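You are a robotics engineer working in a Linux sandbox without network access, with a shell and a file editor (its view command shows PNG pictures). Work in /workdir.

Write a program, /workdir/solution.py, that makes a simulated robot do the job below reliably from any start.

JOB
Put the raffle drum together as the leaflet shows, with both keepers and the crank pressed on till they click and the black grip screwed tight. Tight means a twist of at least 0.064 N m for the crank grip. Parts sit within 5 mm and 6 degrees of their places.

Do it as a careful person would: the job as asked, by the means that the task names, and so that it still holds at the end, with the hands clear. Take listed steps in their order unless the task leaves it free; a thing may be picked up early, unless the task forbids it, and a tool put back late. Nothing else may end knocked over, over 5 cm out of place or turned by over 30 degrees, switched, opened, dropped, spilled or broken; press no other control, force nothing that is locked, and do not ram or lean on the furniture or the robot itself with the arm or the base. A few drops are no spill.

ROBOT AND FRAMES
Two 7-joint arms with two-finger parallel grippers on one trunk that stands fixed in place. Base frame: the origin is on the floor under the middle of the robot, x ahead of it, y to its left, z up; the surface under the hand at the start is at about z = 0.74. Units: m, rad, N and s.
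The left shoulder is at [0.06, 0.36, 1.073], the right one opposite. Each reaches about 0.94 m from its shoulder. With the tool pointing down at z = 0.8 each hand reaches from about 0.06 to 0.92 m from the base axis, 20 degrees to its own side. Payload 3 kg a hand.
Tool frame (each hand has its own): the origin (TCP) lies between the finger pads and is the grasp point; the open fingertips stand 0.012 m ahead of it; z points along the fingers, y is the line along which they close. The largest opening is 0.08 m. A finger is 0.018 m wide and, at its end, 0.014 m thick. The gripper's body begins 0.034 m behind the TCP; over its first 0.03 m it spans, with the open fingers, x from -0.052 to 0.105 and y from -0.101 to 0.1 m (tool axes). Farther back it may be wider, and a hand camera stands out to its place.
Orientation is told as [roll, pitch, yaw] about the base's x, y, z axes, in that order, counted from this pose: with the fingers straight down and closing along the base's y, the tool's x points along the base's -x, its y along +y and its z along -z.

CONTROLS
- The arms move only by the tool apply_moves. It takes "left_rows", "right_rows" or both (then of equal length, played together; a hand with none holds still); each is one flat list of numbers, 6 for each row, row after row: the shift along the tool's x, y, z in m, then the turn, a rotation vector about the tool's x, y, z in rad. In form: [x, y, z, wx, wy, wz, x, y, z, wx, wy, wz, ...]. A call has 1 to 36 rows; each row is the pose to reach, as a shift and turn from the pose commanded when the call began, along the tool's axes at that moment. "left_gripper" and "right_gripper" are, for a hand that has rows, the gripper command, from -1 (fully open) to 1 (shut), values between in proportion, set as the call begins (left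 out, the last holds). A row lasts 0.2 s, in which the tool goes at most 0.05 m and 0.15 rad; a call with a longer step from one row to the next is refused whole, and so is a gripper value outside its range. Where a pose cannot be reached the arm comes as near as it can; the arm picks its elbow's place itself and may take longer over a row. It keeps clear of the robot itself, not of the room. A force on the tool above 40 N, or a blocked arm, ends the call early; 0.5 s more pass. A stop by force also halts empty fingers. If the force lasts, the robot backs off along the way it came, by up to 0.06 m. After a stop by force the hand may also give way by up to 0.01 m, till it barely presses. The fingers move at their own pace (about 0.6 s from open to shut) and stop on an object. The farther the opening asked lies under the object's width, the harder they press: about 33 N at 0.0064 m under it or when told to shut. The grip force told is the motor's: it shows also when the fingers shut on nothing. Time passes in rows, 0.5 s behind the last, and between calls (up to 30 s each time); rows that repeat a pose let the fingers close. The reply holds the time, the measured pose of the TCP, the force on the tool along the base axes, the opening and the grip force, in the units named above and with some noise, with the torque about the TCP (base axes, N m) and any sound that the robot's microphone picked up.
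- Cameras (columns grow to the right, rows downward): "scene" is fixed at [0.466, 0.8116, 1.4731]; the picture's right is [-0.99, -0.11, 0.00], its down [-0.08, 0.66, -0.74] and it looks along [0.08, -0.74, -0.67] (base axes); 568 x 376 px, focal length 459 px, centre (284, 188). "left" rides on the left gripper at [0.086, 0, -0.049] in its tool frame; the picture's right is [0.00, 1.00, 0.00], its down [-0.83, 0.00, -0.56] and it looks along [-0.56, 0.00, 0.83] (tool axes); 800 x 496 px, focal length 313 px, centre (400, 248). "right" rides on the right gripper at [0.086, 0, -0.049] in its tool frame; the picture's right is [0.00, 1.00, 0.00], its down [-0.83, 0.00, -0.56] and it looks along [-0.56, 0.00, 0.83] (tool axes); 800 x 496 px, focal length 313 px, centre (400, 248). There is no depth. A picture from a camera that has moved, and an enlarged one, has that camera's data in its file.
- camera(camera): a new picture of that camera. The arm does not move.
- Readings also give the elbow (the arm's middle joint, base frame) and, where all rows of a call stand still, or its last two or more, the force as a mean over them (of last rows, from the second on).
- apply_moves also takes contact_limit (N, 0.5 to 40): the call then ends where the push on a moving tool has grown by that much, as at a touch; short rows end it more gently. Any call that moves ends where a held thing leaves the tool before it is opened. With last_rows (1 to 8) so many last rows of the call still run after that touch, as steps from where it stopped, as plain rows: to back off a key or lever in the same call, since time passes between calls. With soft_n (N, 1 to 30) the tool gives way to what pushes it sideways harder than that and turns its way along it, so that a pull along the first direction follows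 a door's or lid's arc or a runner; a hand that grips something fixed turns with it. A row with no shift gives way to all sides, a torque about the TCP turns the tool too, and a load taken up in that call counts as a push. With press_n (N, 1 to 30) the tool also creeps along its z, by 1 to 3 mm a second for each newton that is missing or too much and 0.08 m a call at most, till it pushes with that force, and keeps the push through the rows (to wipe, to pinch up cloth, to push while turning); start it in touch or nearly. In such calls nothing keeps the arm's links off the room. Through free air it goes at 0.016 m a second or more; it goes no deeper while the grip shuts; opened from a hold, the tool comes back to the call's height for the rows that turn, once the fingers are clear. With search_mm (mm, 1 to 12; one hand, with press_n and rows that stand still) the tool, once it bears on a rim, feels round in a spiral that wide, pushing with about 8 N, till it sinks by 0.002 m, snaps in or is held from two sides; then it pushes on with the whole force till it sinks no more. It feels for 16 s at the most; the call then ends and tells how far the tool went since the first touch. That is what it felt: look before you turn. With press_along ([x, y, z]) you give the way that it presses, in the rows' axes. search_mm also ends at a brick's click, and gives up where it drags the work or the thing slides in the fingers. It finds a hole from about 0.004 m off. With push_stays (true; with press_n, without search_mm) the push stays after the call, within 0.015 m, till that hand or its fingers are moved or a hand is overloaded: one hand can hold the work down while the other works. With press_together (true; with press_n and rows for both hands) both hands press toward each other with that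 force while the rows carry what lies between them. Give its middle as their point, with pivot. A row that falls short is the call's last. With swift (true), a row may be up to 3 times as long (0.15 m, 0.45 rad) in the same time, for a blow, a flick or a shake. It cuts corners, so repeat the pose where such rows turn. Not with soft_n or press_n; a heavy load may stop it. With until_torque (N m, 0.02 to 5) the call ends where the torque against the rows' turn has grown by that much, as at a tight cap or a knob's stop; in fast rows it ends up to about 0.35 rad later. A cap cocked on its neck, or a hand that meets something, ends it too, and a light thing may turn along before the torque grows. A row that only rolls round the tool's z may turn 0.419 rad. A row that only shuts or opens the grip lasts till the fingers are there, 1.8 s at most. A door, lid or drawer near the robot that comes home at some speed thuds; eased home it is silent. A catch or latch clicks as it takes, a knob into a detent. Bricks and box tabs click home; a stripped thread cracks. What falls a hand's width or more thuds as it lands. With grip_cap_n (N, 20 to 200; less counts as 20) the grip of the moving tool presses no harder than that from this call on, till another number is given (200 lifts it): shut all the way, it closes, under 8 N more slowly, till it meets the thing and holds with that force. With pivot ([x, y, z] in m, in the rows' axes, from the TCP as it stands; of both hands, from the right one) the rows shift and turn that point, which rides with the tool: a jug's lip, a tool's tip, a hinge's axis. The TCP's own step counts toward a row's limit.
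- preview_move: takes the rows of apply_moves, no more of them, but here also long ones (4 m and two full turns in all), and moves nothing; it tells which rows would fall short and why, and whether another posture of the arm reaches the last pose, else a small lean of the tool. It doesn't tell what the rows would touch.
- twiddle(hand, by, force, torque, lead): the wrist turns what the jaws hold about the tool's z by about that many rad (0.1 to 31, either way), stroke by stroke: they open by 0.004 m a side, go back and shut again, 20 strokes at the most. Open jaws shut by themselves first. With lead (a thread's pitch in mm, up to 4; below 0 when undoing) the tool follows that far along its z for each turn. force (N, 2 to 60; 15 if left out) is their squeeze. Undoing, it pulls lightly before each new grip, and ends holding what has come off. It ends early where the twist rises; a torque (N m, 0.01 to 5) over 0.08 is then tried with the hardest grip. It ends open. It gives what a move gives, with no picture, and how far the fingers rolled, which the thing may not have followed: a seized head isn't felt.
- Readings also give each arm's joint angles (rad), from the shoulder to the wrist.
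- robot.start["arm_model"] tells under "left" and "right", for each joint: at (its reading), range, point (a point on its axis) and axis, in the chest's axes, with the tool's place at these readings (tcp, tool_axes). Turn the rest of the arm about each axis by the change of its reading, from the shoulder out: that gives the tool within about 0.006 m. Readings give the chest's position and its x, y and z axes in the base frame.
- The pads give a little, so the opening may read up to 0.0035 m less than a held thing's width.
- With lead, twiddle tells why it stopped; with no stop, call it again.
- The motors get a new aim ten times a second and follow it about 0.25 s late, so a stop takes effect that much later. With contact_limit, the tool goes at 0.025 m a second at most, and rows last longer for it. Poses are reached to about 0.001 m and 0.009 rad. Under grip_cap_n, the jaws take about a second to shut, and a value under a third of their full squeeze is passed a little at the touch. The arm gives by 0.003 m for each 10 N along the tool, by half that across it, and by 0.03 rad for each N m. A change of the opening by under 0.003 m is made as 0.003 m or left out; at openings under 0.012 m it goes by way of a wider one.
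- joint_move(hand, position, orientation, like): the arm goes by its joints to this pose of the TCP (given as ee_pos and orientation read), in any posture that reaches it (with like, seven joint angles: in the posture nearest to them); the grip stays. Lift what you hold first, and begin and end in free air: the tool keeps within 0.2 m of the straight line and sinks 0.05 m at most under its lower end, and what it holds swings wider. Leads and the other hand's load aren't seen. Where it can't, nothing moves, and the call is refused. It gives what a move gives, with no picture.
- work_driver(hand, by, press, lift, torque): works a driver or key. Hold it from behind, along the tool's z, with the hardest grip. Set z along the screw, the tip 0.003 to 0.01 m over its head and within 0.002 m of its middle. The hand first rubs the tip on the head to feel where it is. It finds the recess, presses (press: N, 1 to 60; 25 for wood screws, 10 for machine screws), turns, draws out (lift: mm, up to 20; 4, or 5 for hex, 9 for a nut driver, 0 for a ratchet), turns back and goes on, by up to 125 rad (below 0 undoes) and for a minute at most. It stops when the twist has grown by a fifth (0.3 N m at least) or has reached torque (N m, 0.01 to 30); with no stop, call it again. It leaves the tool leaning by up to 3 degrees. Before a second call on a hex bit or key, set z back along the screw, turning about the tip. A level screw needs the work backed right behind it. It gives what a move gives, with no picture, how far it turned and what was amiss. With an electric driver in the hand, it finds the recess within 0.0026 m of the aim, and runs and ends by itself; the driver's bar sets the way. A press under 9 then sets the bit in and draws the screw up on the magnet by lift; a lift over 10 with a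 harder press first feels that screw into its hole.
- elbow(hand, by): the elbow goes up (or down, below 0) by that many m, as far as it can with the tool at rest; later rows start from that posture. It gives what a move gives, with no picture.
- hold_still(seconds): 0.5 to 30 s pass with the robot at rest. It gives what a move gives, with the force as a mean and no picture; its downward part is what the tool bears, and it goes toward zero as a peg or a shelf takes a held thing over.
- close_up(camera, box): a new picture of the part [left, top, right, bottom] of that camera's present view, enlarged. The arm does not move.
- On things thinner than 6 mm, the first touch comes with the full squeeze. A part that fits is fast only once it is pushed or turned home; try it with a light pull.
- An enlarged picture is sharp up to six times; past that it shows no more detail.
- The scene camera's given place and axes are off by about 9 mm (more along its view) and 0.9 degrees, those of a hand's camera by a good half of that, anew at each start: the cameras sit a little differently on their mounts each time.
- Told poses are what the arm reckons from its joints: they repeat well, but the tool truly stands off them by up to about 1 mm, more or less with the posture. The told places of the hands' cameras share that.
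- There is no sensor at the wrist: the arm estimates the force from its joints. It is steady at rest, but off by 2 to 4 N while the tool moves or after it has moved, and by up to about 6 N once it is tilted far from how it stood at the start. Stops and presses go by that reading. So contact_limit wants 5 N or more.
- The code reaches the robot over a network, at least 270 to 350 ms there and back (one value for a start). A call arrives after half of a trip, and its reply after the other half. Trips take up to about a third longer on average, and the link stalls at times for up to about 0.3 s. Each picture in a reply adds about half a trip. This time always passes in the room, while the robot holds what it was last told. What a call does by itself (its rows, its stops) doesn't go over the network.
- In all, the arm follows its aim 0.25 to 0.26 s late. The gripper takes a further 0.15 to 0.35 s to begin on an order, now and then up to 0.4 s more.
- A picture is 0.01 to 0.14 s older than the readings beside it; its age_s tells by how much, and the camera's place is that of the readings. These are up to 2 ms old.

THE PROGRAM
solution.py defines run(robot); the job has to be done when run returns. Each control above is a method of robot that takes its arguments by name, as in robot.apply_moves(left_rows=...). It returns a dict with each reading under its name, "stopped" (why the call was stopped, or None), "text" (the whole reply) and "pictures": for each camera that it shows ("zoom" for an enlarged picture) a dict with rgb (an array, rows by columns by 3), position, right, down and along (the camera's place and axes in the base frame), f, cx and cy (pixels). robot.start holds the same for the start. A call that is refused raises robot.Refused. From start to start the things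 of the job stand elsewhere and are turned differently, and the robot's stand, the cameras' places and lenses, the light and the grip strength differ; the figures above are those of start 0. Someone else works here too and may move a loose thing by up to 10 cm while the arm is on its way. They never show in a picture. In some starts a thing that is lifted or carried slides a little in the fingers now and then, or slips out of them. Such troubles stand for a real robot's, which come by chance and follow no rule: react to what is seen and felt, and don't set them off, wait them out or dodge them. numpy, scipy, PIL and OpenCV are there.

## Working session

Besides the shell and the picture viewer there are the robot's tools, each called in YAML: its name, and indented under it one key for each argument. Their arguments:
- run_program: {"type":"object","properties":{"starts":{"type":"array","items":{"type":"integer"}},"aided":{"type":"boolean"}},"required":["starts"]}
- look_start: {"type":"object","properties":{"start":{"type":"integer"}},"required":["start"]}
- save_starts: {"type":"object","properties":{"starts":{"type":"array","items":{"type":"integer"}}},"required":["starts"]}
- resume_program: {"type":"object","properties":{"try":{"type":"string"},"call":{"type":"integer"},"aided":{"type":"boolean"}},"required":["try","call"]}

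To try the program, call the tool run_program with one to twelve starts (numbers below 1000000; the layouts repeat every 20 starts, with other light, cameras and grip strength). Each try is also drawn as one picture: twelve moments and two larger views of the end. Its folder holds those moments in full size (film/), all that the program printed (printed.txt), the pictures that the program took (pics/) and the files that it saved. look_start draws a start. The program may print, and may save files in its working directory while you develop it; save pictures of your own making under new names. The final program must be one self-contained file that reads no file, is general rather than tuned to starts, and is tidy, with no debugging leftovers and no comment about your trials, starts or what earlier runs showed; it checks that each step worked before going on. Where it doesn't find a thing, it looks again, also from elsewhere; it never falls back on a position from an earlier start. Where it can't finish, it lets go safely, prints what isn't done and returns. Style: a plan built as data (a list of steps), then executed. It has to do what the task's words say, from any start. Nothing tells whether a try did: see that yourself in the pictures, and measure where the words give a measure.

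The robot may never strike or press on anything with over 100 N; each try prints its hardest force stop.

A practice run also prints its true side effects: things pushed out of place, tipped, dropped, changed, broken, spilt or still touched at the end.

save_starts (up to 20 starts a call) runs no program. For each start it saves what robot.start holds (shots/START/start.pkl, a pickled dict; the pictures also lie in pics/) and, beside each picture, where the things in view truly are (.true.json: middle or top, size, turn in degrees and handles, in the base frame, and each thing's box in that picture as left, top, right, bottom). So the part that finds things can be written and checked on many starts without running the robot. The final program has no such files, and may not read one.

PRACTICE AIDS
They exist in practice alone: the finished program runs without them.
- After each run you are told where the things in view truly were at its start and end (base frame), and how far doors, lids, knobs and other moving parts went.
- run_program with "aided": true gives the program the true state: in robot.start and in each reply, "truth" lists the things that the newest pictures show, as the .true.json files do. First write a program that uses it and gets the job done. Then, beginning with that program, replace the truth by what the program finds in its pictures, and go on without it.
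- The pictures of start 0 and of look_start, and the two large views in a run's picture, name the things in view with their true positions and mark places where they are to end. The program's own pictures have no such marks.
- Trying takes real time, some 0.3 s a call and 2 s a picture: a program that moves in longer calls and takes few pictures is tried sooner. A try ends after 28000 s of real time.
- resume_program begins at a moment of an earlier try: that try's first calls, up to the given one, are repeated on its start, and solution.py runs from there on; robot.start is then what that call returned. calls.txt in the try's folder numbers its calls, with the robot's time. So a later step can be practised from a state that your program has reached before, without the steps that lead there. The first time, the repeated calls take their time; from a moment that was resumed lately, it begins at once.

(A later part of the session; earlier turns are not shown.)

```bash
cd /workdir && cat dev/m8_job.py
```

```text
# ---------------------------------------------------------------- doing the job

KIT = [LEAFLETS, BASES, DRUMS, POSTS, POSTS, SIGNS, RESTS, CRANKS, GRIPS, KEEPERS, KEEPERS]
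# Rounds of lookouts for the left hand (x, y, z, pitch and yaw in degrees); the right hand mirrors them.
LOOKOUTS = [[(0.36, 0.22, 1.15, 0, 0), (0.6, 0.22, 1.14, 25, 0)],
            [(0.45, 0.05, 1.1, 25, 0), (0.74, 0.28, 1.14, 10, -80)]]
HANGING, RAISED = 0.0, np.pi
TOUCH = 7
FIRM_PUSH = 34
TIGHT = 0.15


def outline(thing):
    return apply(thing.T, thing.kind.solid.corners)


def assembly(base):
    """The big parts as they will stand on a base with that pose."""
    return [(joint.part.solid, base @ seat) for joint in (MORTISE, SLOT, FORKS) for seat in joint.seats]


class Job:
    """The skills. Each raises a Setback where a check fails, and does nothing where its work is done already."""

    def __init__(self, robot):
        readings = dict(robot.start)
        self.bench = Bench([Arm(robot, name, readings) for name in ("left", "right")], KIT)
        self.planner = Planner(self.bench)
        self.hatch_is_known = self.grip_is_tight = False

    # ---- getting about

    def let_go(self, arm):
        """Backs out the way the hand came in, keeping hold only of a part that it carries."""
        if arm.grasp and not arm.load:
            grasp, arm.grasp = arm.grasp, None
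            arm.jaws(grasp.opening)
        if arm.way_out is not None:
            (entry, way), arm.way_out = arm.way_out, None
            arm.follow([pose(way * max((entry - arm.aim[:3, 3]) @ way, 0)) @ arm.aim], 12 * MM)

    def travel(self, arm, q):
        self.let_go(arm)
        if np.abs(q - arm.q).max() > 0.02:
            for posture in needed(self.planner.way(arm, q), f"move the {arm.name} arm"):
                arm.swing(posture)

    def park(self, *arms):
        """Takes the arms (by default both) out of the way; one that the other hems in goes last."""
        goals = []
        for arm in arms or self.bench.arms:
            self.let_go(arm)
            q = self.planner.waiting(arm)
            if np.abs(q - arm.q).max() > 0.2:
                goals.append((arm, q))
        if len(goals) > 1 and not self.planner.way(*goals[0]):
            goals.reverse()
        for arm, q in goals:
            self.travel(arm, q)

    # ---- looking

    def look_round(self, lookouts, points=None, whole=True):
        """Views from the lookouts: of all that is in sight, and enlarged ones of the points."""
        views, enlarged = [], []
        self.park()
        for arm in self.bench.arms:
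            for x, y, z, pitch, yaw in lookouts * (arm.load is None):
                T = pose((x, y * arm.side, z), Z * yaw * DEG * arm.side) @ spin(Y, pitch * DEG) @ DOWN
                self.travel(arm, arm.kin.easiest(T))
                if arm.fix is not None or arm.calibrate():
                    views += [look(self.bench, arm)] if whole else []
                    enlarged += [] if points is None else [look(self.bench, arm, points, zoom=6)]
            self.park(arm)
        return views, enlarged

    def survey(self):
        """Finds all things afresh, from more lookouts where it has to. Returns enlarged views of the base."""
        bench, base, views, site_views = self.bench, self.bench.the(BASES), [], []
        found = False
        for lookouts in LOOKOUTS:
            more = self.look_round(lookouts, None if base.place is None else apply(base.T, SITE))
            views, site_views = views + more[0], site_views + more[1]
            found = all(arm.fix is not None for arm in bench.arms) and find_fixtures(bench, views)
            for part, T in take_stock(bench, views, site_views) if found else []:
                around = [apply(T, part.kind.solid.corners) + 0.025 * way for way in (X, Y, Z, -X, -Y, -Z)]
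                _, close = self.look_round(lookouts, np.vstack(around), whole=False)
                T = examine(part.kind, T, [view.onto(part, *bench.stands()) for view in close])
                if T is not None or not part.joint:
                    part.lay(T)
            if found and bench.placed() == bench.things:
                break
        if not found:
            raise Setback("can't find the base and the leaflet")
        if not bench.top:
            stage(bench, views)
            bench.top = TableTop(views, [thing.body for thing in bench.placed() if thing.kind is not LEAFLETS])
        self.hatch_is_known = bool(bench.mounted(DRUMS))
        return site_views

    def look_rolling(self, arm, thing):
        """Views of a thing from three sides, taken while the hand rolls by the first turn of a thread."""
        views = [look(self.bench, arm, outline(thing))]
        for _ in range(2):
            arm.roll(FIRST_TURN / 2)
            views.append(look(self.bench, arm, outline(thing)))
        return views

    def must_see(self, thing, views):
        if not locate(thing, views):
            if thing in self.bench.lying():
                thing.lay(None)
            if thing.parent in self.bench.arms:
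                self.set_down(thing.parent)
            raise Setback(f"the {thing.kind.name} isn't where it was")

    def watch(self, arm, *points):
        """A view of the arm's load and the points, by which the load's place in the fingers is corrected."""
        part = arm.load
        for subject in (np.vstack([outline(part), *points]), None):
            view = look(self.bench, arm, subject)
            found = sight_load(part, view)
            if found.score > SEEN_IN_HAND:
                break
        else:
            self.set_down(arm)
        part.place = inv(view.tool) @ found.T
        view.scene[part] = part.body
        if np.any(np.greater(gap(arm.grasp.G, inv(part.place)), (4 * MM, 5 * DEG))):
            arm.grasp = replace(arm.grasp, G=inv(part.place))
            raise Slide(f"the {part.kind.name} keeps sliding in the fingers")
        return view

    # ---- handling parts

    def close_in(self, thing, move):
        """Brings the open fingers to their place on a thing, by sight. Returns the tool's pose for that."""
        bench, arm, grasp = self.bench, move.arm, move.grasp
        self.let_go(arm)
        arm.jaws(grasp.opening)
        self.travel(arm, move.back)
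        twin, views = inv(thing.T) @ move.T, []
        for near in (False, True):
            view = look(bench, arm, outline(thing))
            if in_sight(thing, view):
                views.append(view)
                for count in range(len(views)):
                    self.must_see(thing, views[-count - 1:])
            tool = thing.T @ twin @ grasp.G
            if not near:
                arm.follow([tool @ BACK])
                arm.way_out = arm.aim[:3, 3], -tool[:3, 2]
            if arm.follow([tool @ pose(-d * MM * Z) for d in ([0] if near else [6, 4, 3, 2, 1, 0])], 5 * MM, TOUCH + 2):
                if gap(arm.T, tool)[0] > 4.5 * MM:
                    raise Setback(f"the fingers met something on the way to the {thing.kind.name}")
                arm.follow([arm.aim @ pose(-1 * MM * Z)])
        arm.grasp = grasp
        return tool

    def take(self, thing, move):
        """Grips a thing; returns its place in the fingers."""
        arm, tool = move.arm, self.close_in(thing, move)
        arm.jaws(0)
        if abs(arm.width - move.grasp.width) > 3.5 * MM:
            raise Setback(f"the fingers didn't close squarely on the {thing.kind.name}")
        return pose((inv(arm.T) @ tool)[:3, 3] * (1, 0, 1)) @ inv(move.grasp.G)

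    def bear_on(self, thing, move, give):
        """Lowers the fingertips onto a thing, and on till the arm gives by so much."""
        arm = move.arm
        self.close_in(thing, move)
        if not arm.follow([pose(-0.022 * Z) @ arm.aim], 1.5 * MM, TOUCH - 1):
            raise Setback(f"the fingertips don't feel the {thing.kind.name}")
        arm.follow([pose(-give * Z) @ arm.aim], 2 * MM)

    def pick(self, part, move):
        arm = move.arm
        self.park(self.bench.other(arm))
        part.place = self.take(part, move)
        part.parent, arm.load, arm.way_out = arm, part, (arm.aim[:3, 3] + move.lift, unit(move.lift))
        self.let_go(arm)

    def hand_over(self, part, move):
        giver, taker = move.detail.arm, move.arm
        self.park(taker)
        self.travel(giver, move.detail.at)
        self.watch(giver)
        giver.follow([move.detail.T @ inv(part.place)])
        part.T = move.T
        part.place = self.take(part, move)
        part.parent, taker.load, giver.load, taker.way_out = taker, part, None, None
        giver.way_out = (giver.aim @ BACK)[:3, 3], -giver.aim[:3, 2]
        self.park(giver)

    def put(self, part, move):
        arm = move.arm
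        self.park(self.bench.other(arm))
        self.travel(arm, move.lifted)
        self.watch(arm)
        tool = move.T @ inv(part.place)
        arm.follow([pose(part.kind.lift * Z) @ tool])
        arm.way_out = arm.aim[:3, 3], Z
        if arm.follow([pose(5 * MM * Z) @ tool], 5 * MM, TOUCH):
            raise Setback(f"something lies where the {part.kind.name} was to be put")
        arm.follow([pose(-0.5 * MM * Z) @ tool], 1 * MM, TOUCH)
        part.lay(move.T)
        self.release(arm)

    def set_down(self, arm):
        """Lowers a part that is held amiss till it touches the table, and lets go of it."""
        part, move = arm.load, needed(self.planner.landing(arm), f"put the {arm.load.kind.name} down")
        self.park(self.bench.other(arm))
        self.travel(arm, move.lifted)
        arm.follow([pose((TABLE + 13 * MM - arm.aim[2, 3]) * Z) @ arm.aim], 3 * MM, TOUCH)
        part.lay(None)
        self.release(arm)
        raise Setback(f"the {part.kind.name} was held amiss and has been put down")

    def release(self, arm):
        arm.load, arm.way_out = None, ((arm.aim @ BACK)[:3, 3], -arm.aim[:3, 2])
        self.let_go(arm)

    def seat(self, part, move):
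        """Lines a part up with its seat by sight, slides it on and fastens it."""
        bench, arm, (joint, host, seat) = self.bench, move.arm, move.detail
        twin, depth = inv(host.T @ seat) @ move.T, joint.depth * MM
        self.park(bench.other(arm))
        self.travel(arm, move.lifted)
        if joint.steadied:
            self.steady(bench.other(arm), joint)

        def tool_at(height, offset=(0, 0)):
            return host.T @ seat @ pose((*offset, height)) @ twin @ inv(part.place)

        views, clicks = [], arm.clicks
        for height in (depth + 8 * MM, depth + 3 * MM):
            views.append(self.watch(arm, apply(host.T @ seat, part.kind.solid.corners)))
            if joint.fastening == "thread" and len(views) == 1:
                views = self.look_rolling(arm, host)
                arm.roll(-FIRST_TURN)
            self.must_see(host, views)
            if joint.guide:
                aim_at_guide(joint, host, seat, views)
            arm.way_out = arm.way_out or (arm.aim[:3, 3], move.T[:3, 2])
            arm.follow([tool_at(self.height(part, host, seat))])
            if arm.follow([tool_at(height)], 5 * MM, TOUCH):
                raise Setback(f"the {part.kind.name} met something on the way to its place")
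        lag = pose(turn=(inv(arm.T) @ arm.aim)[:3, :3])
        for offset in feeling(joint, apply(inv(host.T @ seat), views[-1].camera[:3, 3])):
            arm.follow([tool_at(depth + 3 * MM, offset) @ lag])
            arm.follow([tool_at(-3 * MM, offset) @ lag], 1.5 * MM, TOUCH - 1)
            entered = self.height(part, host, seat) < joint.short * MM or arm.clicks > clicks
            if entered and (joint.fastening != "thread" or self.start_thread(arm, host, seat)):
                break
            arm.follow([tool_at(depth + 3 * MM, offset) @ lag])
        else:
            raise Setback(f"the {part.kind.name} doesn't go in")
        if joint.fastening == "click":
            self.press_home(arm, -move.T[:3, 2], clicks)
        part.parent, part.place, part.joint, part.seat = host, seat, joint, seat
        self.release(arm)
        self.must_see(part, [look(bench, arm, outline(part))])

    def height(self, part, host, seat):
        return (inv(host.T @ seat) @ part.T)[2, 3]

    def press_home(self, arm, way, clicks_before):
        for _ in range(20):
            if arm.clicks == clicks_before and arm.resistance(way) < FIRM_PUSH:
                arm.follow([pose(1.5 * MM * way) @ arm.aim])
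        arm.follow([pose(way * ((arm.T - arm.aim)[:3, 3] @ way)) @ arm.aim], 3 * MM)
        if arm.clicks == clicks_before:
            raise Setback("no click was heard")

    def start_thread(self, arm, host, seat):
        """Gives the held part its first turn; takes that back if the part then proves not to be on the thread."""
        self.grip_is_tight = False
        arm.follow([arm.aim @ pose(2 * MM * Z)])
        locate(host, self.look_rolling(arm, host))
        started = self.height(arm.load, host, seat) < STUD.short * MM
        if not started:
            arm.roll(-FIRST_TURN)
        return started

    def bring(self, part, joint=None, zone=(), slides=6):
        """Takes a part to a seat of the joint, or else to a free spot outside the zone."""
        for move in needed(self.planner.route(part, joint, zone), f"move the {part.kind.name}"):
            try:
                getattr(self, move.action)(part, move)
            except Slide:
                if not slides:
                    raise
                return self.bring(part, joint, zone, slides - 1)
            except Setback:
                self.bench.mishaps[move.arm, move.grasp] += 1
                raise

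    def steady(self, arm, joint):
        if arm.grasp in (POST_HOLDS if joint is SQUARE else DRUM_HOLDS):
            return
        worker, obstacles = self.bench.other(arm), self.planner.obstacles()
        move = needed(self.planner.hold(arm, joint, obstacles.with_arm(worker, worker.q, worker.width))
                      or self.planner.hold(arm, joint, obstacles), "steady the drum")
        if joint is SQUARE:
            self.take(move.detail, move)
            return
        self.bear_on(move.detail, move, 6 * MM)
        self.must_see(move.detail, [look(self.bench, arm, outline(move.detail))])

    # ---- making room

    def put_aside(self, parts, zone=()):
        for part in parts:
            if self.planner.route(part, keep_out=zone):
                self.bring(part, zone=zone)

    def empty_hands(self, but=None):
        """Puts down all that is held but parts of one kind; tells whether there was anything."""
        arms = [arm for arm in self.bench.arms if arm.load and arm.load.kind is not but]
        for arm in arms:
            self.put_aside([arm.load])
            if arm.load:
                self.set_down(arm)
        return bool(arms)

    def fish_out(self, kind):
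        """Picks up or slides clear a part that its usual grasps can't get at; tells whether it did so."""
        bench, planner = self.bench, self.planner
        for part in [] if planner.at_hand(kind) else bench.spare(kind):
            if move := cheapest(planner.fishing(part, planner.obstacles(part))):
                self.pick(part, move)
                return True
            if bench.mishaps[part] < 3 and (move := planner.sliding(part, planner.obstacles(part))):
                bench.mishaps[part] += 1
                self.park(bench.other(move.arm))
                self.bear_on(part, move, 3 * MM)
                move.arm.follow([pose(move.lift) @ move.arm.aim], 4 * MM, 15)
                self.let_go(move.arm)
                part.lay(None)
                self.survey()
                return True
        return False

    def clear_site(self):
        if not self.bench.mounted():
            zone = assembly(self.bench.the(BASES).T)
            self.put_aside([part for part in self.planner.in_the_way(zone) if part.kind is not POSTS], zone)

    def make_room(self, joint):
        """Leads the base by a post to where both hands can get at the joint."""
        bench, planner = self.bench, self.planner
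        movable = [part for part in bench.lying() if part.kind is not SIGNS]
        while True:
            path = needed(planner.base_path(joint, movable), f"get at the place of the {joint.part.name}")
            zone = [(BASE, T) for T in path[1:]] + assembly(path[-1])
            in_the_way = [part for part in planner.in_the_way(zone) if part in movable]
            stuck = [part for part in in_the_way if not planner.route(part, keep_out=zone)]
            if not stuck:
                break
            movable = [part for part in movable if part not in stuck]
        self.put_aside(in_the_way, zone)
        move = needed(planner.drag(path), "move the base")
        arm, base, (post, path) = move.arm, bench.the(BASES), move.detail
        self.park(bench.other(arm))
        self.take(post, move)
        hold = inv(base.T) @ pose(0.5 * MM * Z) @ arm.aim
        try:
            if arm.follow([T @ hold for T in path], 5 * MM, 20):
                raise Setback("the base met something")
        finally:
            moved = arm.T @ inv(hold)
            base.T = pose((*moved[:2, 3], base.T[2, 3]), Z * heading(moved[:, 0]))
            self.release(arm)
        self.survey()

    # ---- the steps of the plan

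    def mount(self, joint):
        bench = self.bench
        while bench.free_seats(joint):
            self.empty_hands(but=joint.part)
            for _ in range(6):
                if not bench.spare(joint.part):
                    raise Setback(f"can't find the {joint.part.name}")
                if self.planner.ready(joint):
                    break
                if not (self.empty_hands() or self.fish_out(joint.part)):
                    self.make_room(joint)
            if joint is STUD:
                self.turn_crank(RAISED, 12 * DEG)
            self.bring(needed(self.planner.part_for(joint), f"bring the {joint.part.name} to its place"), joint)

    def find_hatch(self):
        if not self.hatch_is_known:
            self.survey()

    def crank_short_of(self, goal):
        """The angle by which the crank has yet to turn."""
        up = (inv(self.bench.the(BASES).T) @ self.bench.the(CRANKS).T)[:3, 1]
        return wrap(goal - np.arctan2(-up[1], up[2]))

    def turn_crank(self, goal, tolerance=3 * DEG):
        bench, planner = self.bench, self.planner
        drum, crank = bench.the(DRUMS), bench.the(CRANKS)
        angle_to_go = partial(self.crank_short_of, goal)
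        if abs(angle_to_go()) < tolerance:
            return
        self.empty_hands()
        fixed = planner.obstacles(crank, *bench.mounted(GRIPS), *bench.lying())
        moves = list(filter(None, (planner.turning(arm, crank.T, angle_to_go(), fixed) for arm in bench.arms)))
        move = min(needed(moves, "turn the crank"), key=lambda move: (move.arm.grasp in STEADYING, move.cost))
        sweep = [body for T in rolling(crank.T @ move.grasp.G, -move.detail)
                 for back in (pose(), BACK) for body in gripper(T @ back, move.grasp.opening)]
        self.put_aside([part for part in bench.lying() if Obstacles().with_bodies(sweep).gap_to([part.body]) < 0.01],
                       sweep)
        if move.arm.grasp in STEADYING:
            self.park()
        self.take(crank, move)
        self.park(bench.other(move.arm))
        angle = move.detail + wrap(angle_to_go() - move.detail)
        centring = pose(-drum.place[0, 3] * drum.T[:3, 0])
        move.arm.follow(rolling(centring @ move.arm.aim, -angle))
        drum.T = centring @ drum.T @ spin(X, angle)

    def tighten(self):
        if self.grip_is_tight:
            return
        bench, planner = self.bench, self.planner
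        self.turn_crank(RAISED, 30 * DEG)
        grip = bench.the(GRIPS)
        move = needed(cheapest(planner.seating(arm, GRIPS.grasps[0], STUD, grip.T, planner.obstacles(grip))
                               for arm in bench.arms), "get at the grip")
        arm = move.arm
        self.travel(arm, move.back)
        self.steady(bench.other(arm), STUD)
        self.take(grip, move)

        def comes_tight(by):
            reply = arm.call(arm.robot.twiddle, hand=arm.name, by=by, force=20, torque=TIGHT, lead=1)
            arm.aim = arm.T
            return "twist" in (reply["stopped"] or "")

        for _ in range(3):
            self.grip_is_tight = comes_tight(25) and comes_tight(2)
            if self.grip_is_tight:
                return
            arm.jaws(0)
            arm.follow([arm.aim @ pose(3 * MM * Z)], 1 * MM, TOUCH)
        raise Setback("the grip doesn't come tight")

    def inspect(self):
        """Looks the whole drum over, with the hands clear of it."""
        views = self.survey()
        for part in (thing for thing in self.bench.things if thing.kind in JOINT_OF):
            if not (part.joint and locate(part, views)):
                raise Setback(f"the {part.kind.name} isn't in its place")
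            off = twist(inv(part.seat) @ part.place)
            if np.linalg.norm(off[:3]) > 5 * MM or np.linalg.norm(off[3:]) > 6 * DEG:
                raise Setback(f"the {part.kind.name} sits askew")


def needed(plan, purpose):
    if not plan:
        raise Setback(f"found no way to {purpose}")
    return plan


def feeling(joint, eye):
    """The offsets at which a part is tried on its seat. Sight is least sure along the line to the eye."""
    grid = np.array(list(itertools.product(range(-5, 6), repeat=2))) * joint.catch * 1.5 * MM
    return grid[np.argsort(np.linalg.norm(grid @ turns(2, heading(eye))[:2, :2] * (1, 1.5), axis=1))[:29]]
```

```bash
cd /workdir && cat dev/m6_plan.py
```

```text
# ---------------------------------------------------------------- planning moves

BACK = pose((0, 0, -0.07))
FIRST_TURN = 4.4
# Places for a hand-over (x counted from the nearest that is well over the table), the part's lean and a toll.
MEETINGS = [((0, 0, 0.94), 0, 0), ((0.07, 0, 0.94), 0, 0.1), ((0.07, -0.14, 0.94), 0, 0.3), ((0.07, 0.14, 0.94), 0, 0.3),
            ((0, 0, 1.05), 0, 0.4), ((0, 0, 1), 45, 0.8), ((0, -0.12, 0.96), 0, 1.2), ((0, 0.12, 0.96), 0, 1.2),
            ((0, 0, 1.13), 0, 1.6), ((0, 0, 1.1), 45, 2)]


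@dataclass
class Obstacles:
    """Placed solids, each with the berth that it is given, and balls (x, y, z, radius)."""
    bodies: list = field(default_factory=list)
    balls: np.ndarray = field(default_factory=lambda: np.zeros((0, 4)))

    def with_bodies(self, bodies):
        return Obstacles(self.bodies + [(*body, 0) for body in bodies], self.balls)

    def with_arm(self, arm, q, opening):
        hand = [(*body, 8 * MM) for body in gripper(arm.kin.tool(q), opening)]
        return Obstacles(self.bodies + hand, np.vstack([self.balls, arm.kin.balls(q) + (0, 0, 0, 0.015)]))

    def gap_to(self, bodies, enough=0.03):
        for solid, T in bodies:
            for other, S, berth in self.bodies:
                berth += 2 * MM * (solid is PALM)
                enough = clearance(solid, T, other, S, enough + berth) - berth
                if enough < 0:
                    return enough
            enough = np.min(solid.distance(apply(inv(T), self.balls[:, :3])) - self.balls[:, 3], initial=enough)
        return enough

    def gap_to_balls(self, balls):
        centres, radii = balls[:, :3], balls[:, 3]
        gaps = [centres[:, 2] - TABLE - TableTop.CLUTTER]
        gaps += [solid.distance(apply(inv(T), centres)) - berth for solid, T, berth in self.bodies]
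        gaps += [np.linalg.norm(centres - ball[:3], axis=1) - ball[3] for ball in self.balls]
        return np.min(np.array(gaps) - radii)


@dataclass(eq=False)
class Move:
    """A hand's visit to a part at the pose T, with its postures there, drawn back empty, and shifted by `lift`."""
    arm: Arm
    grasp: Grasp
    T: np.ndarray
    cost: float
    at: np.ndarray
    back: np.ndarray
    lifted: np.ndarray = None
    lift: np.ndarray = None
    action: str = None
    detail: object = None

    def meant(self, action, detail=None, cost=0.0):
        return replace(self, action=action, detail=detail, cost=self.cost + cost)


def cheapest(moves):
    return min(filter(None, moves), key=lambda move: move.cost, default=None)


class Bench:
    """What is known of the table, the things on it and the two arms."""

    def __init__(self, arms, kinds):
        self.arms = arms
        self.things = [Thing(kind) for kind in kinds]
        self.top = None
        self.mishaps = Counter()

    def the(self, kind):
        return next(thing for thing in self.things if thing.kind is kind)

    def placed(self):
        return [thing for thing in self.things if thing.place is not None]

    def lying(self):
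        """The parts that lie loose."""
        return [thing for thing in self.placed() if thing.kind.grasps and thing.parent is None]

    def stands(self):
        """The flat things that a part may have come to lie on since the start."""
        return [self.the(BASES), self.the(RESTS)] if self.top else []

    def spare(self, kind):
        return [thing for thing in self.placed() if thing.kind is kind and not thing.joint]

    def mounted(self, kind=None):
        return [thing for thing in self.things if thing.joint and kind in (None, thing.kind)]

    def free_seats(self, joint):
        return [(host, seat) for host in self.things if host.kind is joint.host for seat in joint.seats
                if not any(thing.parent is host and thing.seat is seat for thing in self.things)]

    def other(self, arm):
        return self.arms[arm is self.arms[0]]

    def peril(self, part, points):
        """How bad (0 to 1) it would be if the part fell from these points: it might go over the table's edge, hit
        other people's things, get stuck on the base or knock something light away."""
        beside_base = np.abs(apply(inv(self.the(BASES).T), points)) - BASE.half_size
        safety = np.minimum(self.top.inland(points), beside_base[..., :2].max(-1).clip(min=0) + 0.045)
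        for light in set(self.spare(GRIPS) + self.spare(RESTS)) - {part}:
            apart = np.linalg.norm((points - light.T[:3, 3])[..., :2], axis=-1)
            safety = np.minimum(safety, apart + 0.1 * self.top.inland(light.T[:3, 3]) + 0.02 * (light.kind is RESTS))
        return np.exp(-safety / (0.04 + 0.25 * np.abs(points[..., 2] - TABLE)))

    def over_table(self, bodies):
        points = np.vstack([apply(T, solid.probes) for solid, T in bodies])
        return np.min(self.top.height(points) if self.top else points[:, 2] - TABLE)


class Planner:
    """Finds moves that keep `leeway` (rad) in the joints and a `berth` round all that isn't being worked on."""

    def __init__(self, bench, leeway=0.07, berth=2 * MM):
        self.bench, self.leeway, self.berth = bench, leeway, berth

    def obstacles(self, *ignored):
        def berth(thing):
            return 0 if thing.joint else self.berth + 10 * MM * (thing.kind is LEAFLETS)
        return Obstacles([(*thing.body, berth(thing)) for thing in self.bench.placed() if thing not in ignored])

    def reach(self, arm, grasp, T, obstacles, lift=None, roll=0.0, floor=0.0):
        """The visit with that grasp, during which the part moves by `lift` or the tool rolls; None if it can't be."""
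        kin, tool = arm.kin, T @ grasp.G
        if np.linalg.norm(tool[:3, 3] - kin.shoulder) > 1 or tool[2, 2] > 0.3:
            return None
        Q = kin.postures(tool, self.leeway)
        rolled = Q + np.eye(7)[6] * roll * kin.signs[6]
        fits = kin.leeway(rolled) > self.leeway
        if not fits.any():
            return None
        Q, strain = Q[fits], np.maximum(kin.strain(Q[fits]), kin.strain(rolled[fits]))
        ends = [tool @ BACK] + ([] if lift is None else [pose(lift) @ tool])
        room = 0.012
        for P in [tool, *(blend(tool, end, share) for end in ends for share in (0.25, 0.55, 1)),
                  *rolling(tool, roll), *rolling(ends[-1], roll)]:
            hand = gripper(P, grasp.opening)
            if self.bench.over_table(hand) < floor + 0.8 * MM or (room := obstacles.gap_to(hand, room)) < 0:
                return None
        for i in np.argsort(strain)[::8][:6]:
            postures = [Q[i]] + [kin.nearest(end, Q[i], self.leeway) for end in ends]
            if all(q is not None and obstacles.gap_to_balls(kin.balls(q)) > 5 * MM for q in postures):
                distrust = 4 * max(self.bench.mishaps[arm, grasp] - 1, 0)
                return Move(arm, grasp, T, strain[i] + grasp.cost + 1 - room / 0.012 + distrust, *postures, lift=lift)

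    def lifting(self, kind, T, holds, obstacles):
        """The visits that lift a loose part from T, or lay it there: straight up, or off a seat it has dropped on."""
        seats = [host.T @ seat for host, seat in self.bench.free_seats(JOINT_OF[kind]) if host.joint]
        lift = kind.lift * next((S[:3, 2] for S in seats if gap(S, T)[0] < 0.02), Z)
        floor = min(self.bench.over_table([(kind.solid, T)]), 0)
        return (self.reach(*hold, T @ twin, obstacles, lift, floor=floor) for hold in holds for twin in kind.twins)

    def picks(self, part, obstacles):
        return self.lifting(part.kind, part.T, itertools.product(self.bench.arms, part.kind.grasps), obstacles)

    def at_hand(self, kind):
        """Whether a part of that kind is held, or lies where one of its usual grasps gets at it."""
        return any(part.parent or any(self.picks(part, self.obstacles(part))) for part in self.bench.spare(kind))

    def comes_free(self, part, shift, obstacles):
        """Whether a lying part can be shifted so without more than brushing other things."""
        brushed = Obstacles([(solid, T, clearance(*part.body, solid, T, 0) - 2 * MM)
                             for solid, T, _ in obstacles.bodies])
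        return brushed.gap_to([(part.kind.solid, pose(shift * share) @ part.T) for share in np.linspace(0, 1, 7)]) > 0

    def fishing(self, part, obstacles):
        """The visits that draw a part out of a tight spot, with any grasp that fits."""
        floor = min(self.bench.over_table([part.body]), 0)
        rises = self.comes_free(part, part.kind.lift * Z, obstacles)
        for grasp in MAKESHIFT_GRASPS.get(part.kind, []):
            lift = part.kind.lift * Z if rises else 0.01 * Z - 0.07 * (part.T @ grasp.G)[:3, 2]
            if rises or self.comes_free(part, lift, obstacles):
                yield from (self.reach(arm, grasp, part.T, obstacles, lift, floor=floor) for arm in self.bench.arms)

    def sliding(self, part, obstacles):
        """The visit that slides a part lying flat, with the fingertips on top of it, to where it can be picked up."""
        heights = apply(part.T, part.kind.solid.corners)[:, 2]
        crown = np.append(apply(part.T, part.kind.solid.centre)[:2], heights.max())
        for distance in (0.03, 0.06, 0.1) if np.ptp(heights) < 0.03 else ():
            shifts = distance * turns(2, np.arange(0, 360, 30) * DEG) @ X
            for shift in shifts[np.argsort(self.bench.peril(part, crown + shifts))]:
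                if (self.bench.top.inland(crown + shift) > 0.05 and self.comes_free(part, shift, obstacles)
                        and any(self.picks(replace(part, place=pose(0.85 * shift) @ part.T), obstacles))):
                    if move := cheapest(self.reach(arm, grasp, pose(crown), obstacles, shift)
                                        for arm in self.bench.arms for grasp in FINGERTIPS):
                        return move

    def seating(self, arm, grasp, joint, S, obstacles):
        """The visit that puts a part on the seat at S."""
        lift = S[:3, 2] * (joint.depth * MM + joint.part.lift)
        if joint.fastening == "thread":
            return cheapest(self.reach(arm, grasp, S @ spin(Z, a * DEG), obstacles, lift, FIRST_TURN)
                            for a in range(0, 360, 15))
        return cheapest(self.reach(arm, grasp, S @ twin, obstacles, lift) for twin in joint.part.twins)

    def hold(self, arm, joint, obstacles):
        """The visit that steadies the work: the far post is held against the crank's push, and fingertips on top
        of the drum keep it from turning with the grip."""
        if joint is SQUARE:
            thing = min(self.bench.mounted(POSTS), key=lambda post: post.seat[0, 3])
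            T, grasps = thing.T, self.post_holds(thing)
        else:
            thing = self.bench.the(DRUMS)
            T, grasps = upright(thing.T), DRUM_HOLDS
        move = cheapest(self.reach(arm, grasp, T, obstacles) for grasp in grasps)
        return move and move.meant("hold", thing)

    def post_holds(self, post):
        """The grasps for a standing post; the pads have to stay under its keeper."""
        capped = any(keeper.parent is post for keeper in self.bench.mounted(KEEPERS))
        return [grasp for grasp in POST_HOLDS if not capped or grasp.G[2, 3] < 0.103]

    def turning(self, arm, crank, angle, obstacles):
        """The visit that turns the crank by its hub; near a half turn it may go either way round."""
        angles = [a for a in (angle, angle - np.copysign(2 * np.pi, angle)) if abs(a) < 3.8]
        moves = [(self.reach(arm, grasp, crank, obstacles, roll=-a), a) for grasp in CRANK_HOLDS for a in angles]
        return cheapest(move.meant("turn", a) for move, a in moves if move)

    def landing(self, arm):
        """The visit that lowers the arm's load, however it is held, onto a free spot."""
        part, obstacles = arm.load, self.obstacles(arm.load)
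        solid, moves = part.kind.solid, []
        for spot in self.spots(part, ()):
            T = pose((*spot[:2, 3], 0), Z * heading(spot[:, 1])) @ DOWN
            below = -min(apply(T @ part.place, solid.corners)[:, 2].min(), -13 * MM)
            moves.append(self.reach(arm, replace(arm.grasp, G=inv(part.place)),
                                    pose((TABLE + below) * Z) @ T @ part.place, obstacles, (0.03 + solid.radius) * Z))
        return cheapest(moves)

    def waiting(self, arm):
        """The posture in which an arm is out of the way; with a load it stays low over the bare table."""
        if arm.load:
            top, obstacles = self.bench.top, self.obstacles(arm.load)
            space = top.space([thing.body for thing in self.bench.placed() if thing is not arm.load])
            places = np.array(list(itertools.product((0.45, 0.55, 0.65), (0.45, 0.35, 0.25), (0.92, 1.0))))
            places[:, 1] *= arm.side
            for place in places[np.argsort(self.bench.peril(arm.load, places) - np.abs(places[:, 1]))]:
                T = pose(place) @ DOWN
                bodies = gripper(T, arm.width) + [(arm.load.kind.solid, T @ arm.load.place)]
                if (top.under(place, space) > 0.05 and len(arm.kin.postures(T))
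                        and min(obstacles.gap_to(bodies), self.bench.over_table(bodies)) >= 0.03):
                    return arm.kin.easiest(T)
        return arm.parked

    def workable(self, joint):
        """Whether a seat is within reach with the base where it is (and, for the crank, all that follows)."""
        bench = self.bench
        fixed = self.obstacles(*bench.spare(joint.part), *bench.lying(), bench.the(CRANKS))

        def seats(arm, joint, poses):
            return any(self.seating(arm, grasp, joint, S, fixed)
                       for S in poses for grasp in joint.part.grasps if grasp.final)

        def serves(arm):
            if joint.steadied:
                raised = bench.the(BASES).T @ FORKS.seats[0] @ spin(X, np.pi) @ SQUARE.seats[0]
                if not (self.turning(arm, raised, np.pi, fixed) and seats(arm, STUD, [raised @ STUD.seats[0]])
                        and all(self.hold(bench.other(arm), held, fixed) for held in {joint, STUD})):
                    return False
            return joint is STUD or seats(arm, joint, [host.T @ seat for host, seat in bench.free_seats(joint)])

        return any(map(serves, bench.arms))

    def in_the_way(self, bodies):
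        """The lying parts that these bodies would touch or make hard to pick up."""
        now, zone = self.obstacles(*self.bench.lying()), Obstacles().with_bodies(bodies)

        def shut_in(part):
            easy, hard = (cheapest(self.picks(part, around)) for around in (now, now.with_bodies(bodies)))
            return easy is not None and (hard is None or hard.cost > easy.cost + 1.5)

        return [part for part in self.bench.lying()
                if part.kind is not SIGNS and (zone.gap_to([part.body]) < 0.012 or shut_in(part))]

    def part_for(self, joint):
        """A part that can be brought to the joint, if possible the one nearest to the base; None if there is none."""
< truncated lines 283-293 >
...t from all else."""
        top, solid = self.bench.top, thing.kind.solid
        others = [other.body for other in self.bench.placed() if other is not thing]
        spare = top.space(others + list(keep_out)) - solid.radius
        peril = self.bench.peril(thing, np.insert(top.grid, 2, TABLE + 0.06, axis=2))
        merit = spare.clip(max=0.06) - 0.2 * np.linalg.norm(top.grid - (0.48, 0), axis=2) - 0.15 * peril
        merit[spare < 0.012] = -np.inf
        for _ in range(6):
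            if np.isfinite(merit.max()):
                spot = top.grid[np.unravel_index(merit.argmax(), merit.shape)]
                merit[np.linalg.norm(top.grid - spot, axis=2) < 0.09] = -np.inf
                for rest, yaw in itertools.product(thing.kind.rests, range(0, 360, 45)):
                    if apply(rest, solid.corners)[:, 2].min() < 1 * MM:
                        yield pose((*spot, TABLE), Z * yaw * DEG) @ rest

    def meetings(self, thing):
        """The places for a hand-over, best first: each one's toll, and the poses that the part may have there."""
        meetings = []
        for (x, y, z), lean, toll in MEETINGS:
            point = np.array((max(0.46, self.bench.top.front + 0.13) + x, y, z))
            poses = [pose(point, turns(2, yaw * DEG) @ R @ turns(1, lean * DEG))
                     for yaw in (0, 45) for R in Rotation.create_group("O").as_matrix()]
            meetings.append((toll + 12 * self.bench.peril(thing, point) ** 2, poses))
        return sorted(meetings, key=lambda meeting: meeting[0])

    def route(self, thing, joint=None, keep_out=()):
        """The cheapest picks, hand-overs and put-downs that bring a part to a seat, or else out of the way."""
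        bench, kind = self.bench, thing.kind
        obstacles = self.obstacles(thing)
        holds = list(itertools.product(bench.arms, kind.grasps))
        places = [thing.T, *self.spots(thing, keep_out)]
        meetings = self.meetings(thing)

        @cache
        def offers(hold, meeting):
            moves = (self.reach(*hold, P, obstacles) for P in meetings[meeting][1]
                     if obstacles.gap_to([(kind.solid, P)]) > 0.02)
            return list(filter(None, moves))

        def passes(mover, stayer):
            """Whether one arm can come and go while the other stays."""
            crowd = Obstacles().with_arm(stayer.arm, stayer.at, stayer.grasp.width)
            return all(crowd.gap_to_balls(mover.arm.kin.balls(q)) > 0
                       for q in (mover.at, *np.linspace(mover.back, mover.arm.parked, 10)))

        def hand_over(giver, taker):
            twins = [twin for twin in kind.twins if fit_together(giver[1], taker[1], twin)]
            best = None
            for meeting, (toll, _) in enumerate(meetings if twins else []):
                pairs = [(given, self.reach(*taker, given.T @ twin, obstacles))
                         for given in offers(giver, meeting) for twin in twins]
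                best = cheapest([best] + [taken.meant("hand_over", given, given.cost + toll)
                                          for given, taken in pairs
                                          if taken and passes(taken, given) and passes(given, taken)])
                if best and best.cost < giver[1].cost + taker[1].cost + 3.5 + toll:
                    break
            return best

        def visit(action, hold, place):
            move = cheapest(self.lifting(kind, places[place], [hold], obstacles.with_bodies(keep_out if place else ())))
            return move and move.meant(action)

        def seat(hold):
            moves = [(self.seating(*hold, joint, host.T @ S, obstacles), (joint, host, S))
                     for host, S in bench.free_seats(joint)]
            arms_cross = joint.steadied and hold[0].side * bench.the(BASES).T[1, 0] < -0.3
            return cheapest(move.meant("seat", where, 6 * arms_cross) for move, where in moves if move)

        steadied = {arm: self.hold(bench.other(arm), joint, obstacles) for arm in bench.arms if joint and joint.steadied}
        start = (thing.parent, thing.parent.grasp) if thing.parent else 0
        endings = {hold: seat(hold) for hold in filter(None, [start, *holds]) if joint and hold[1].final
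                   and (not joint.steadied or steadied[hold[0]])}
        endings = {hold: move for hold, move in endings.items() if move}

        def still_to_pay(state):
            if not joint:
                return 0
            return endings[state].cost if state in endings else min(m.cost for m in endings.values()) + (
                1.5 if isinstance(state, int) else 6)

        def options(state):
            """The next states, each with its toll, the least that its move may cost, and the search for that."""
            if isinstance(state, int):
                return [(hold, 0, 1.5 + hold[1].cost, partial(visit, "pick", hold, state)) for hold in holds]
            return ([(hold, 3, 3 + hold[1].cost + state[1].cost, partial(hand_over, state, hold))
                     for hold in holds if hold[0] is not state[0]]
                    + [(place, 4 + 8 * bench.peril(thing, places[place][:3, 3] + 0.05 * Z), 1.5,
                        partial(visit, "put", state, place)) for place in range(1, len(places))])

        order, done = itertools.count(), set()
        queue = [(0, 0, 0, start, [], None)]
        while queue and (endings or not joint):
            _, _, cost, state, moves, search_move = heapq.heappop(queue)
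            if state in done:
                continue
            if search_move:
                least, move = search_move[0], search_move[1]()
                if move:
                    cost += max(move.cost, least)
                    heapq.heappush(queue, (cost + still_to_pay(state), -next(order), cost, state, moves + [move], None))
                continue
            if state is None or not joint and isinstance(state, int) and state > 0:
                return moves
            done.add(state)
            if state in endings:
                heapq.heappush(queue, (cost + endings[state].cost, -next(order), 0, None, moves + [endings[state]], None))
            for after, toll, least, look_for in options(state):
                heapq.heappush(queue, (cost + toll + least + still_to_pay(after), next(order), cost + toll, after,
                                       moves, (least, look_for)))

    def base_path(self, joint, movable):
        """The cheapest way to slide the base over bare table to where the joint can be made with ease."""
        bench, top = self.bench, self.bench.top
        base = bench.the(BASES)
        start, stride = base.T, 4
        fixed = [thing for thing in bench.placed() if thing.parent is None and thing not in (base, *movable)]
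        cell = top.cells(start[:3, 3])
        thinned = np.s_[cell[0] % stride::stride, cell[1] % stride::stride]

        def space_round_base(things):
            space, layers = top.space([thing.body for thing in things]), []
            for k in range(18):
                shape = top.footprint([(BASE, pose((*top.grid[40, 40], 0), start[:3, :3]) @ spin(Z, k * 10 * DEG))])
                layers.append(cv2.erode(space, shape[:81, :81].astype(np.uint8))[thinned])
            return np.array(layers * 2)

        free, centres = space_round_base(fixed), top.grid[thinned] - top.grid[tuple(cell)] + start[:2, 3]
        origin = (0, *(cell // stride))
        toll = 1 + (0.035 - free).clip(min=0) ** 2 * 1e4 + 2 * (space_round_base(movable) < np.minimum(free, 0.02))
        toll[(free < min(0.01, max(free[origin], top.CELL))) | (np.abs(centres[..., 1]) > 0.35)
             | (centres[..., 0] > max(0.74, start[0, 3] + 0.02))] = np.inf
        toll[origin] = 1
        nodes, edges = np.arange(toll.size).reshape(toll.shape), []
        for step in list(itertools.product((-1, 0, 1), repeat=3))[:13]:
            weight = (toll + np.roll(toll, step, (0, 1, 2))) * np.linalg.norm(np.multiply(step, (1.2, 1, 1)))
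            edges.append(np.array([weight, nodes, np.roll(nodes, step, (0, 1, 2))])[:, np.isfinite(weight)])
        weights, *ends = np.hstack(edges)
        costs, before = dijkstra(coo_matrix((weights, np.array(ends, int)), (toll.size,) * 2), directed=False,
                                 indices=nodes[origin], return_predecessors=True)

        def place(node):
            k, i, j = np.unravel_index(node, toll.shape)
            return pose((*centres[i, j], start[2, 3]), start[:3, :3]) @ spin(Z, k * 10 * DEG)

        goals = nodes[:, origin[1] % 2::2, origin[2] % 2::2].ravel()
        goals = sorted(goals[np.isfinite(costs[goals])], key=lambda node: costs[node] + 6 * toll.flat[node])
        shut_in = bench.spare(joint.part) if joint.part is SIGNS or not self.at_hand(joint.part) else []
        picks = []
        for part in shut_in:
            apart = self.obstacles(part, base, *bench.mounted())
            moves = list(filter(None, self.picks(part, apart))) or list(filter(None, self.fishing(part, apart)))
            picks += [(part, move) for move in moves[::len(moves) // 30 + 1]]

        def frees_part(judge):
            return any(judge.reach(move.arm, move.grasp, move.T, judge.obstacles(part), move.lift, floor=-np.inf)
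                       for part, move in picks)

        try:
            for judge in (Planner(bench, 0.28, 12 * MM), Planner(bench, 0.18, 5 * MM), Planner(bench, 0.1)):
                for goal in goals[1:600]:
                    base.T = place(goal)
                    if (not shut_in or frees_part(judge)) and judge.workable(joint):
                        return [place(node) for node in traced(before, goal)]
        finally:
            base.T = start

    def drag(self, path):
        """The visit to a post by which the base can be led farthest along the path."""
        bench, moves = self.bench, []
        base = bench.the(BASES)
        others = self.obstacles(base, *bench.mounted())
        holds = [(post, grasp) for post in bench.mounted(POSTS) for grasp in self.post_holds(post)]
        for arm, (post, grasp) in itertools.product(bench.arms, holds):
            move = self.reach(arm, grasp, post.T, self.obstacles(post))
            q, count = move and move.at, 0
            while q is not None and count + 1 < len(path):
                tool = path[count + 1] @ post.place @ grasp.G
                q = arm.kin.nearest(tool, q, 0.2)
                if (q is None or arm.kin.nearest(tool @ BACK, q, 0.15) is None
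                        or min(others.gap_to(gripper(tool, grasp.opening)), others.gap_to_balls(arm.kin.balls(q))) < 0.008):
                    break
                count += 1
            if count:
                moves.append(move.meant("drag", (post, path[1:count + 1]), -5 * count))
        return cheapest(moves)

    def way(self, arm, goal):
        """Postures through which the arm can swing to the goal, clear of all else; None if there are none."""
        bench, kin, other = self.bench, arm.kin, self.bench.other(arm)
        obstacles = self.obstacles(arm.load).with_arm(other, other.q, other.width)
        sags = [] if not arm.load else [0, 15 * DEG] if arm.load.kind is DRUMS else [0]

        def room(q):
            tool = kin.tool(q)
            bodies = gripper(tool, arm.width) + [(arm.load.kind.solid, tool @ spin(Y, sag) @ arm.load.place)
                                                 for sag in sags]
            return min(obstacles.gap_to(bodies), bench.over_table(bodies), obstacles.gap_to_balls(kin.balls(q)))

        def inland(q):
            return bench.top.inland(kin.tool(q)[:3, 3]) if arm.load else 0

        def escapes(q):
            """Postures with the tool raised, drawn back, drawn to the arm's own side or sent farther inland."""
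            T = kin.tool(q)
            rises = [max(height - T[2, 3], 0) * Z for height in (0.93, 1.03, 1.15)]
            inward = 0.15 * (kin.shoulder - T[:3, 3]) * (1, 1, 0)
            shifts = rises + [rises[1] + inward, rises[2] + inward, -0.1 * T[:3, 2], 0.25 * arm.side * Y]
            if arm.load:
                around = np.array([r * turns(2, a * DEG) @ X for r in (0.07, 0.14) for a in range(0, 360, 30)])
                safest = around[bench.peril(arm.load, T[:3, 3] + around).argmin()]
                shifts += [safest + (height - T[2, 3]) * Z for height in (0.87, 0.95, 1.05)]
            postures = (kin.nearest(pose(shift) @ T, q) for shift in shifts if shift.any())
            return [posture for posture in postures if posture is not None]

        ends = [(q, 0.7 * room(q) - 1 * MM) for q in (arm.q, goal)]
        least_inland = 0.8 * min(inland(arm.q), inland(goal), 0.1)
        stations = [arm.q, goal, arm.parked, *escapes(arm.q), *escapes(goal)]
        near_ends = len(stations)
        stations = np.array(stations + [station for q in np.linspace(arm.q, goal, 5)[1:-1] for station in escapes(q)])

        def lack(q):
            """The room that is lacking; a load that strays from over the bare table counts as a little."""
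            wanted = min(0.025, *(gap + 0.04 * np.abs(q - end).max() for end, gap in ends))
            return max(wanted - room(q), 0.5 * MM * (inland(q) < least_inland))

        @cache
        def blocked(i, j, bearable):
            count = int(np.abs(stations[j] - stations[i]) @ (12, 12, 10, 10, 6, 6, 4)) + 2
            return any(lack(q) > bearable for q in np.linspace(stations[i], stations[j], count)[1:-1])

        tolls = np.linalg.norm(stations - stations[:, None], axis=2) + 0.3
        if arm.load:
            middle = apply(arm.load.place, arm.load.kind.solid.centre)
            perils = bench.peril(arm.load, kin.carry(np.linspace(stations, stations[:, None], 9), middle))
            tolls *= 1 + 30 * np.mean(perils ** 2, axis=0)
        for bearable, count in itertools.product((0, 1 * MM, 8 * MM, 16 * MM), (near_ends, len(stations))[bool(arm.load):]):
            lengths = tolls[:count, :count].copy()
            lengths[:, [lack(q) > bearable and i > 1 for i, q in enumerate(stations[:count])]] = 0
            while way := traced(dijkstra(lengths, indices=0, return_predecessors=True)[1], 1)[1:]:
                leg = next((leg for leg in zip([0] + way, way) if blocked(*leg, bearable)), None)
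                if leg is None:
                    return list(stations[way])
                lengths[leg] = 0


def traced(before, goal):
    """The nodes that lead to the goal, given each node's predecessor."""
    return (traced(before, before[goal]) if before[goal] >= 0 else []) + [goal]


def fit_together(first, second, twin):
    """Whether two hands can hold one part with these grasps, and each can come and go while the other holds."""
    grasps = [(first, first.G), (second, twin @ second.G)]
    return all(Obstacles().with_bodies(gripper(G, holding.width)).gap_to(
        gripper(blend(H, H @ BACK, share), moving.opening)) > 3 * MM
        for (holding, G), (moving, H) in (grasps, grasps[::-1]) for share in (0, 0.3, 0.6, 1))
```

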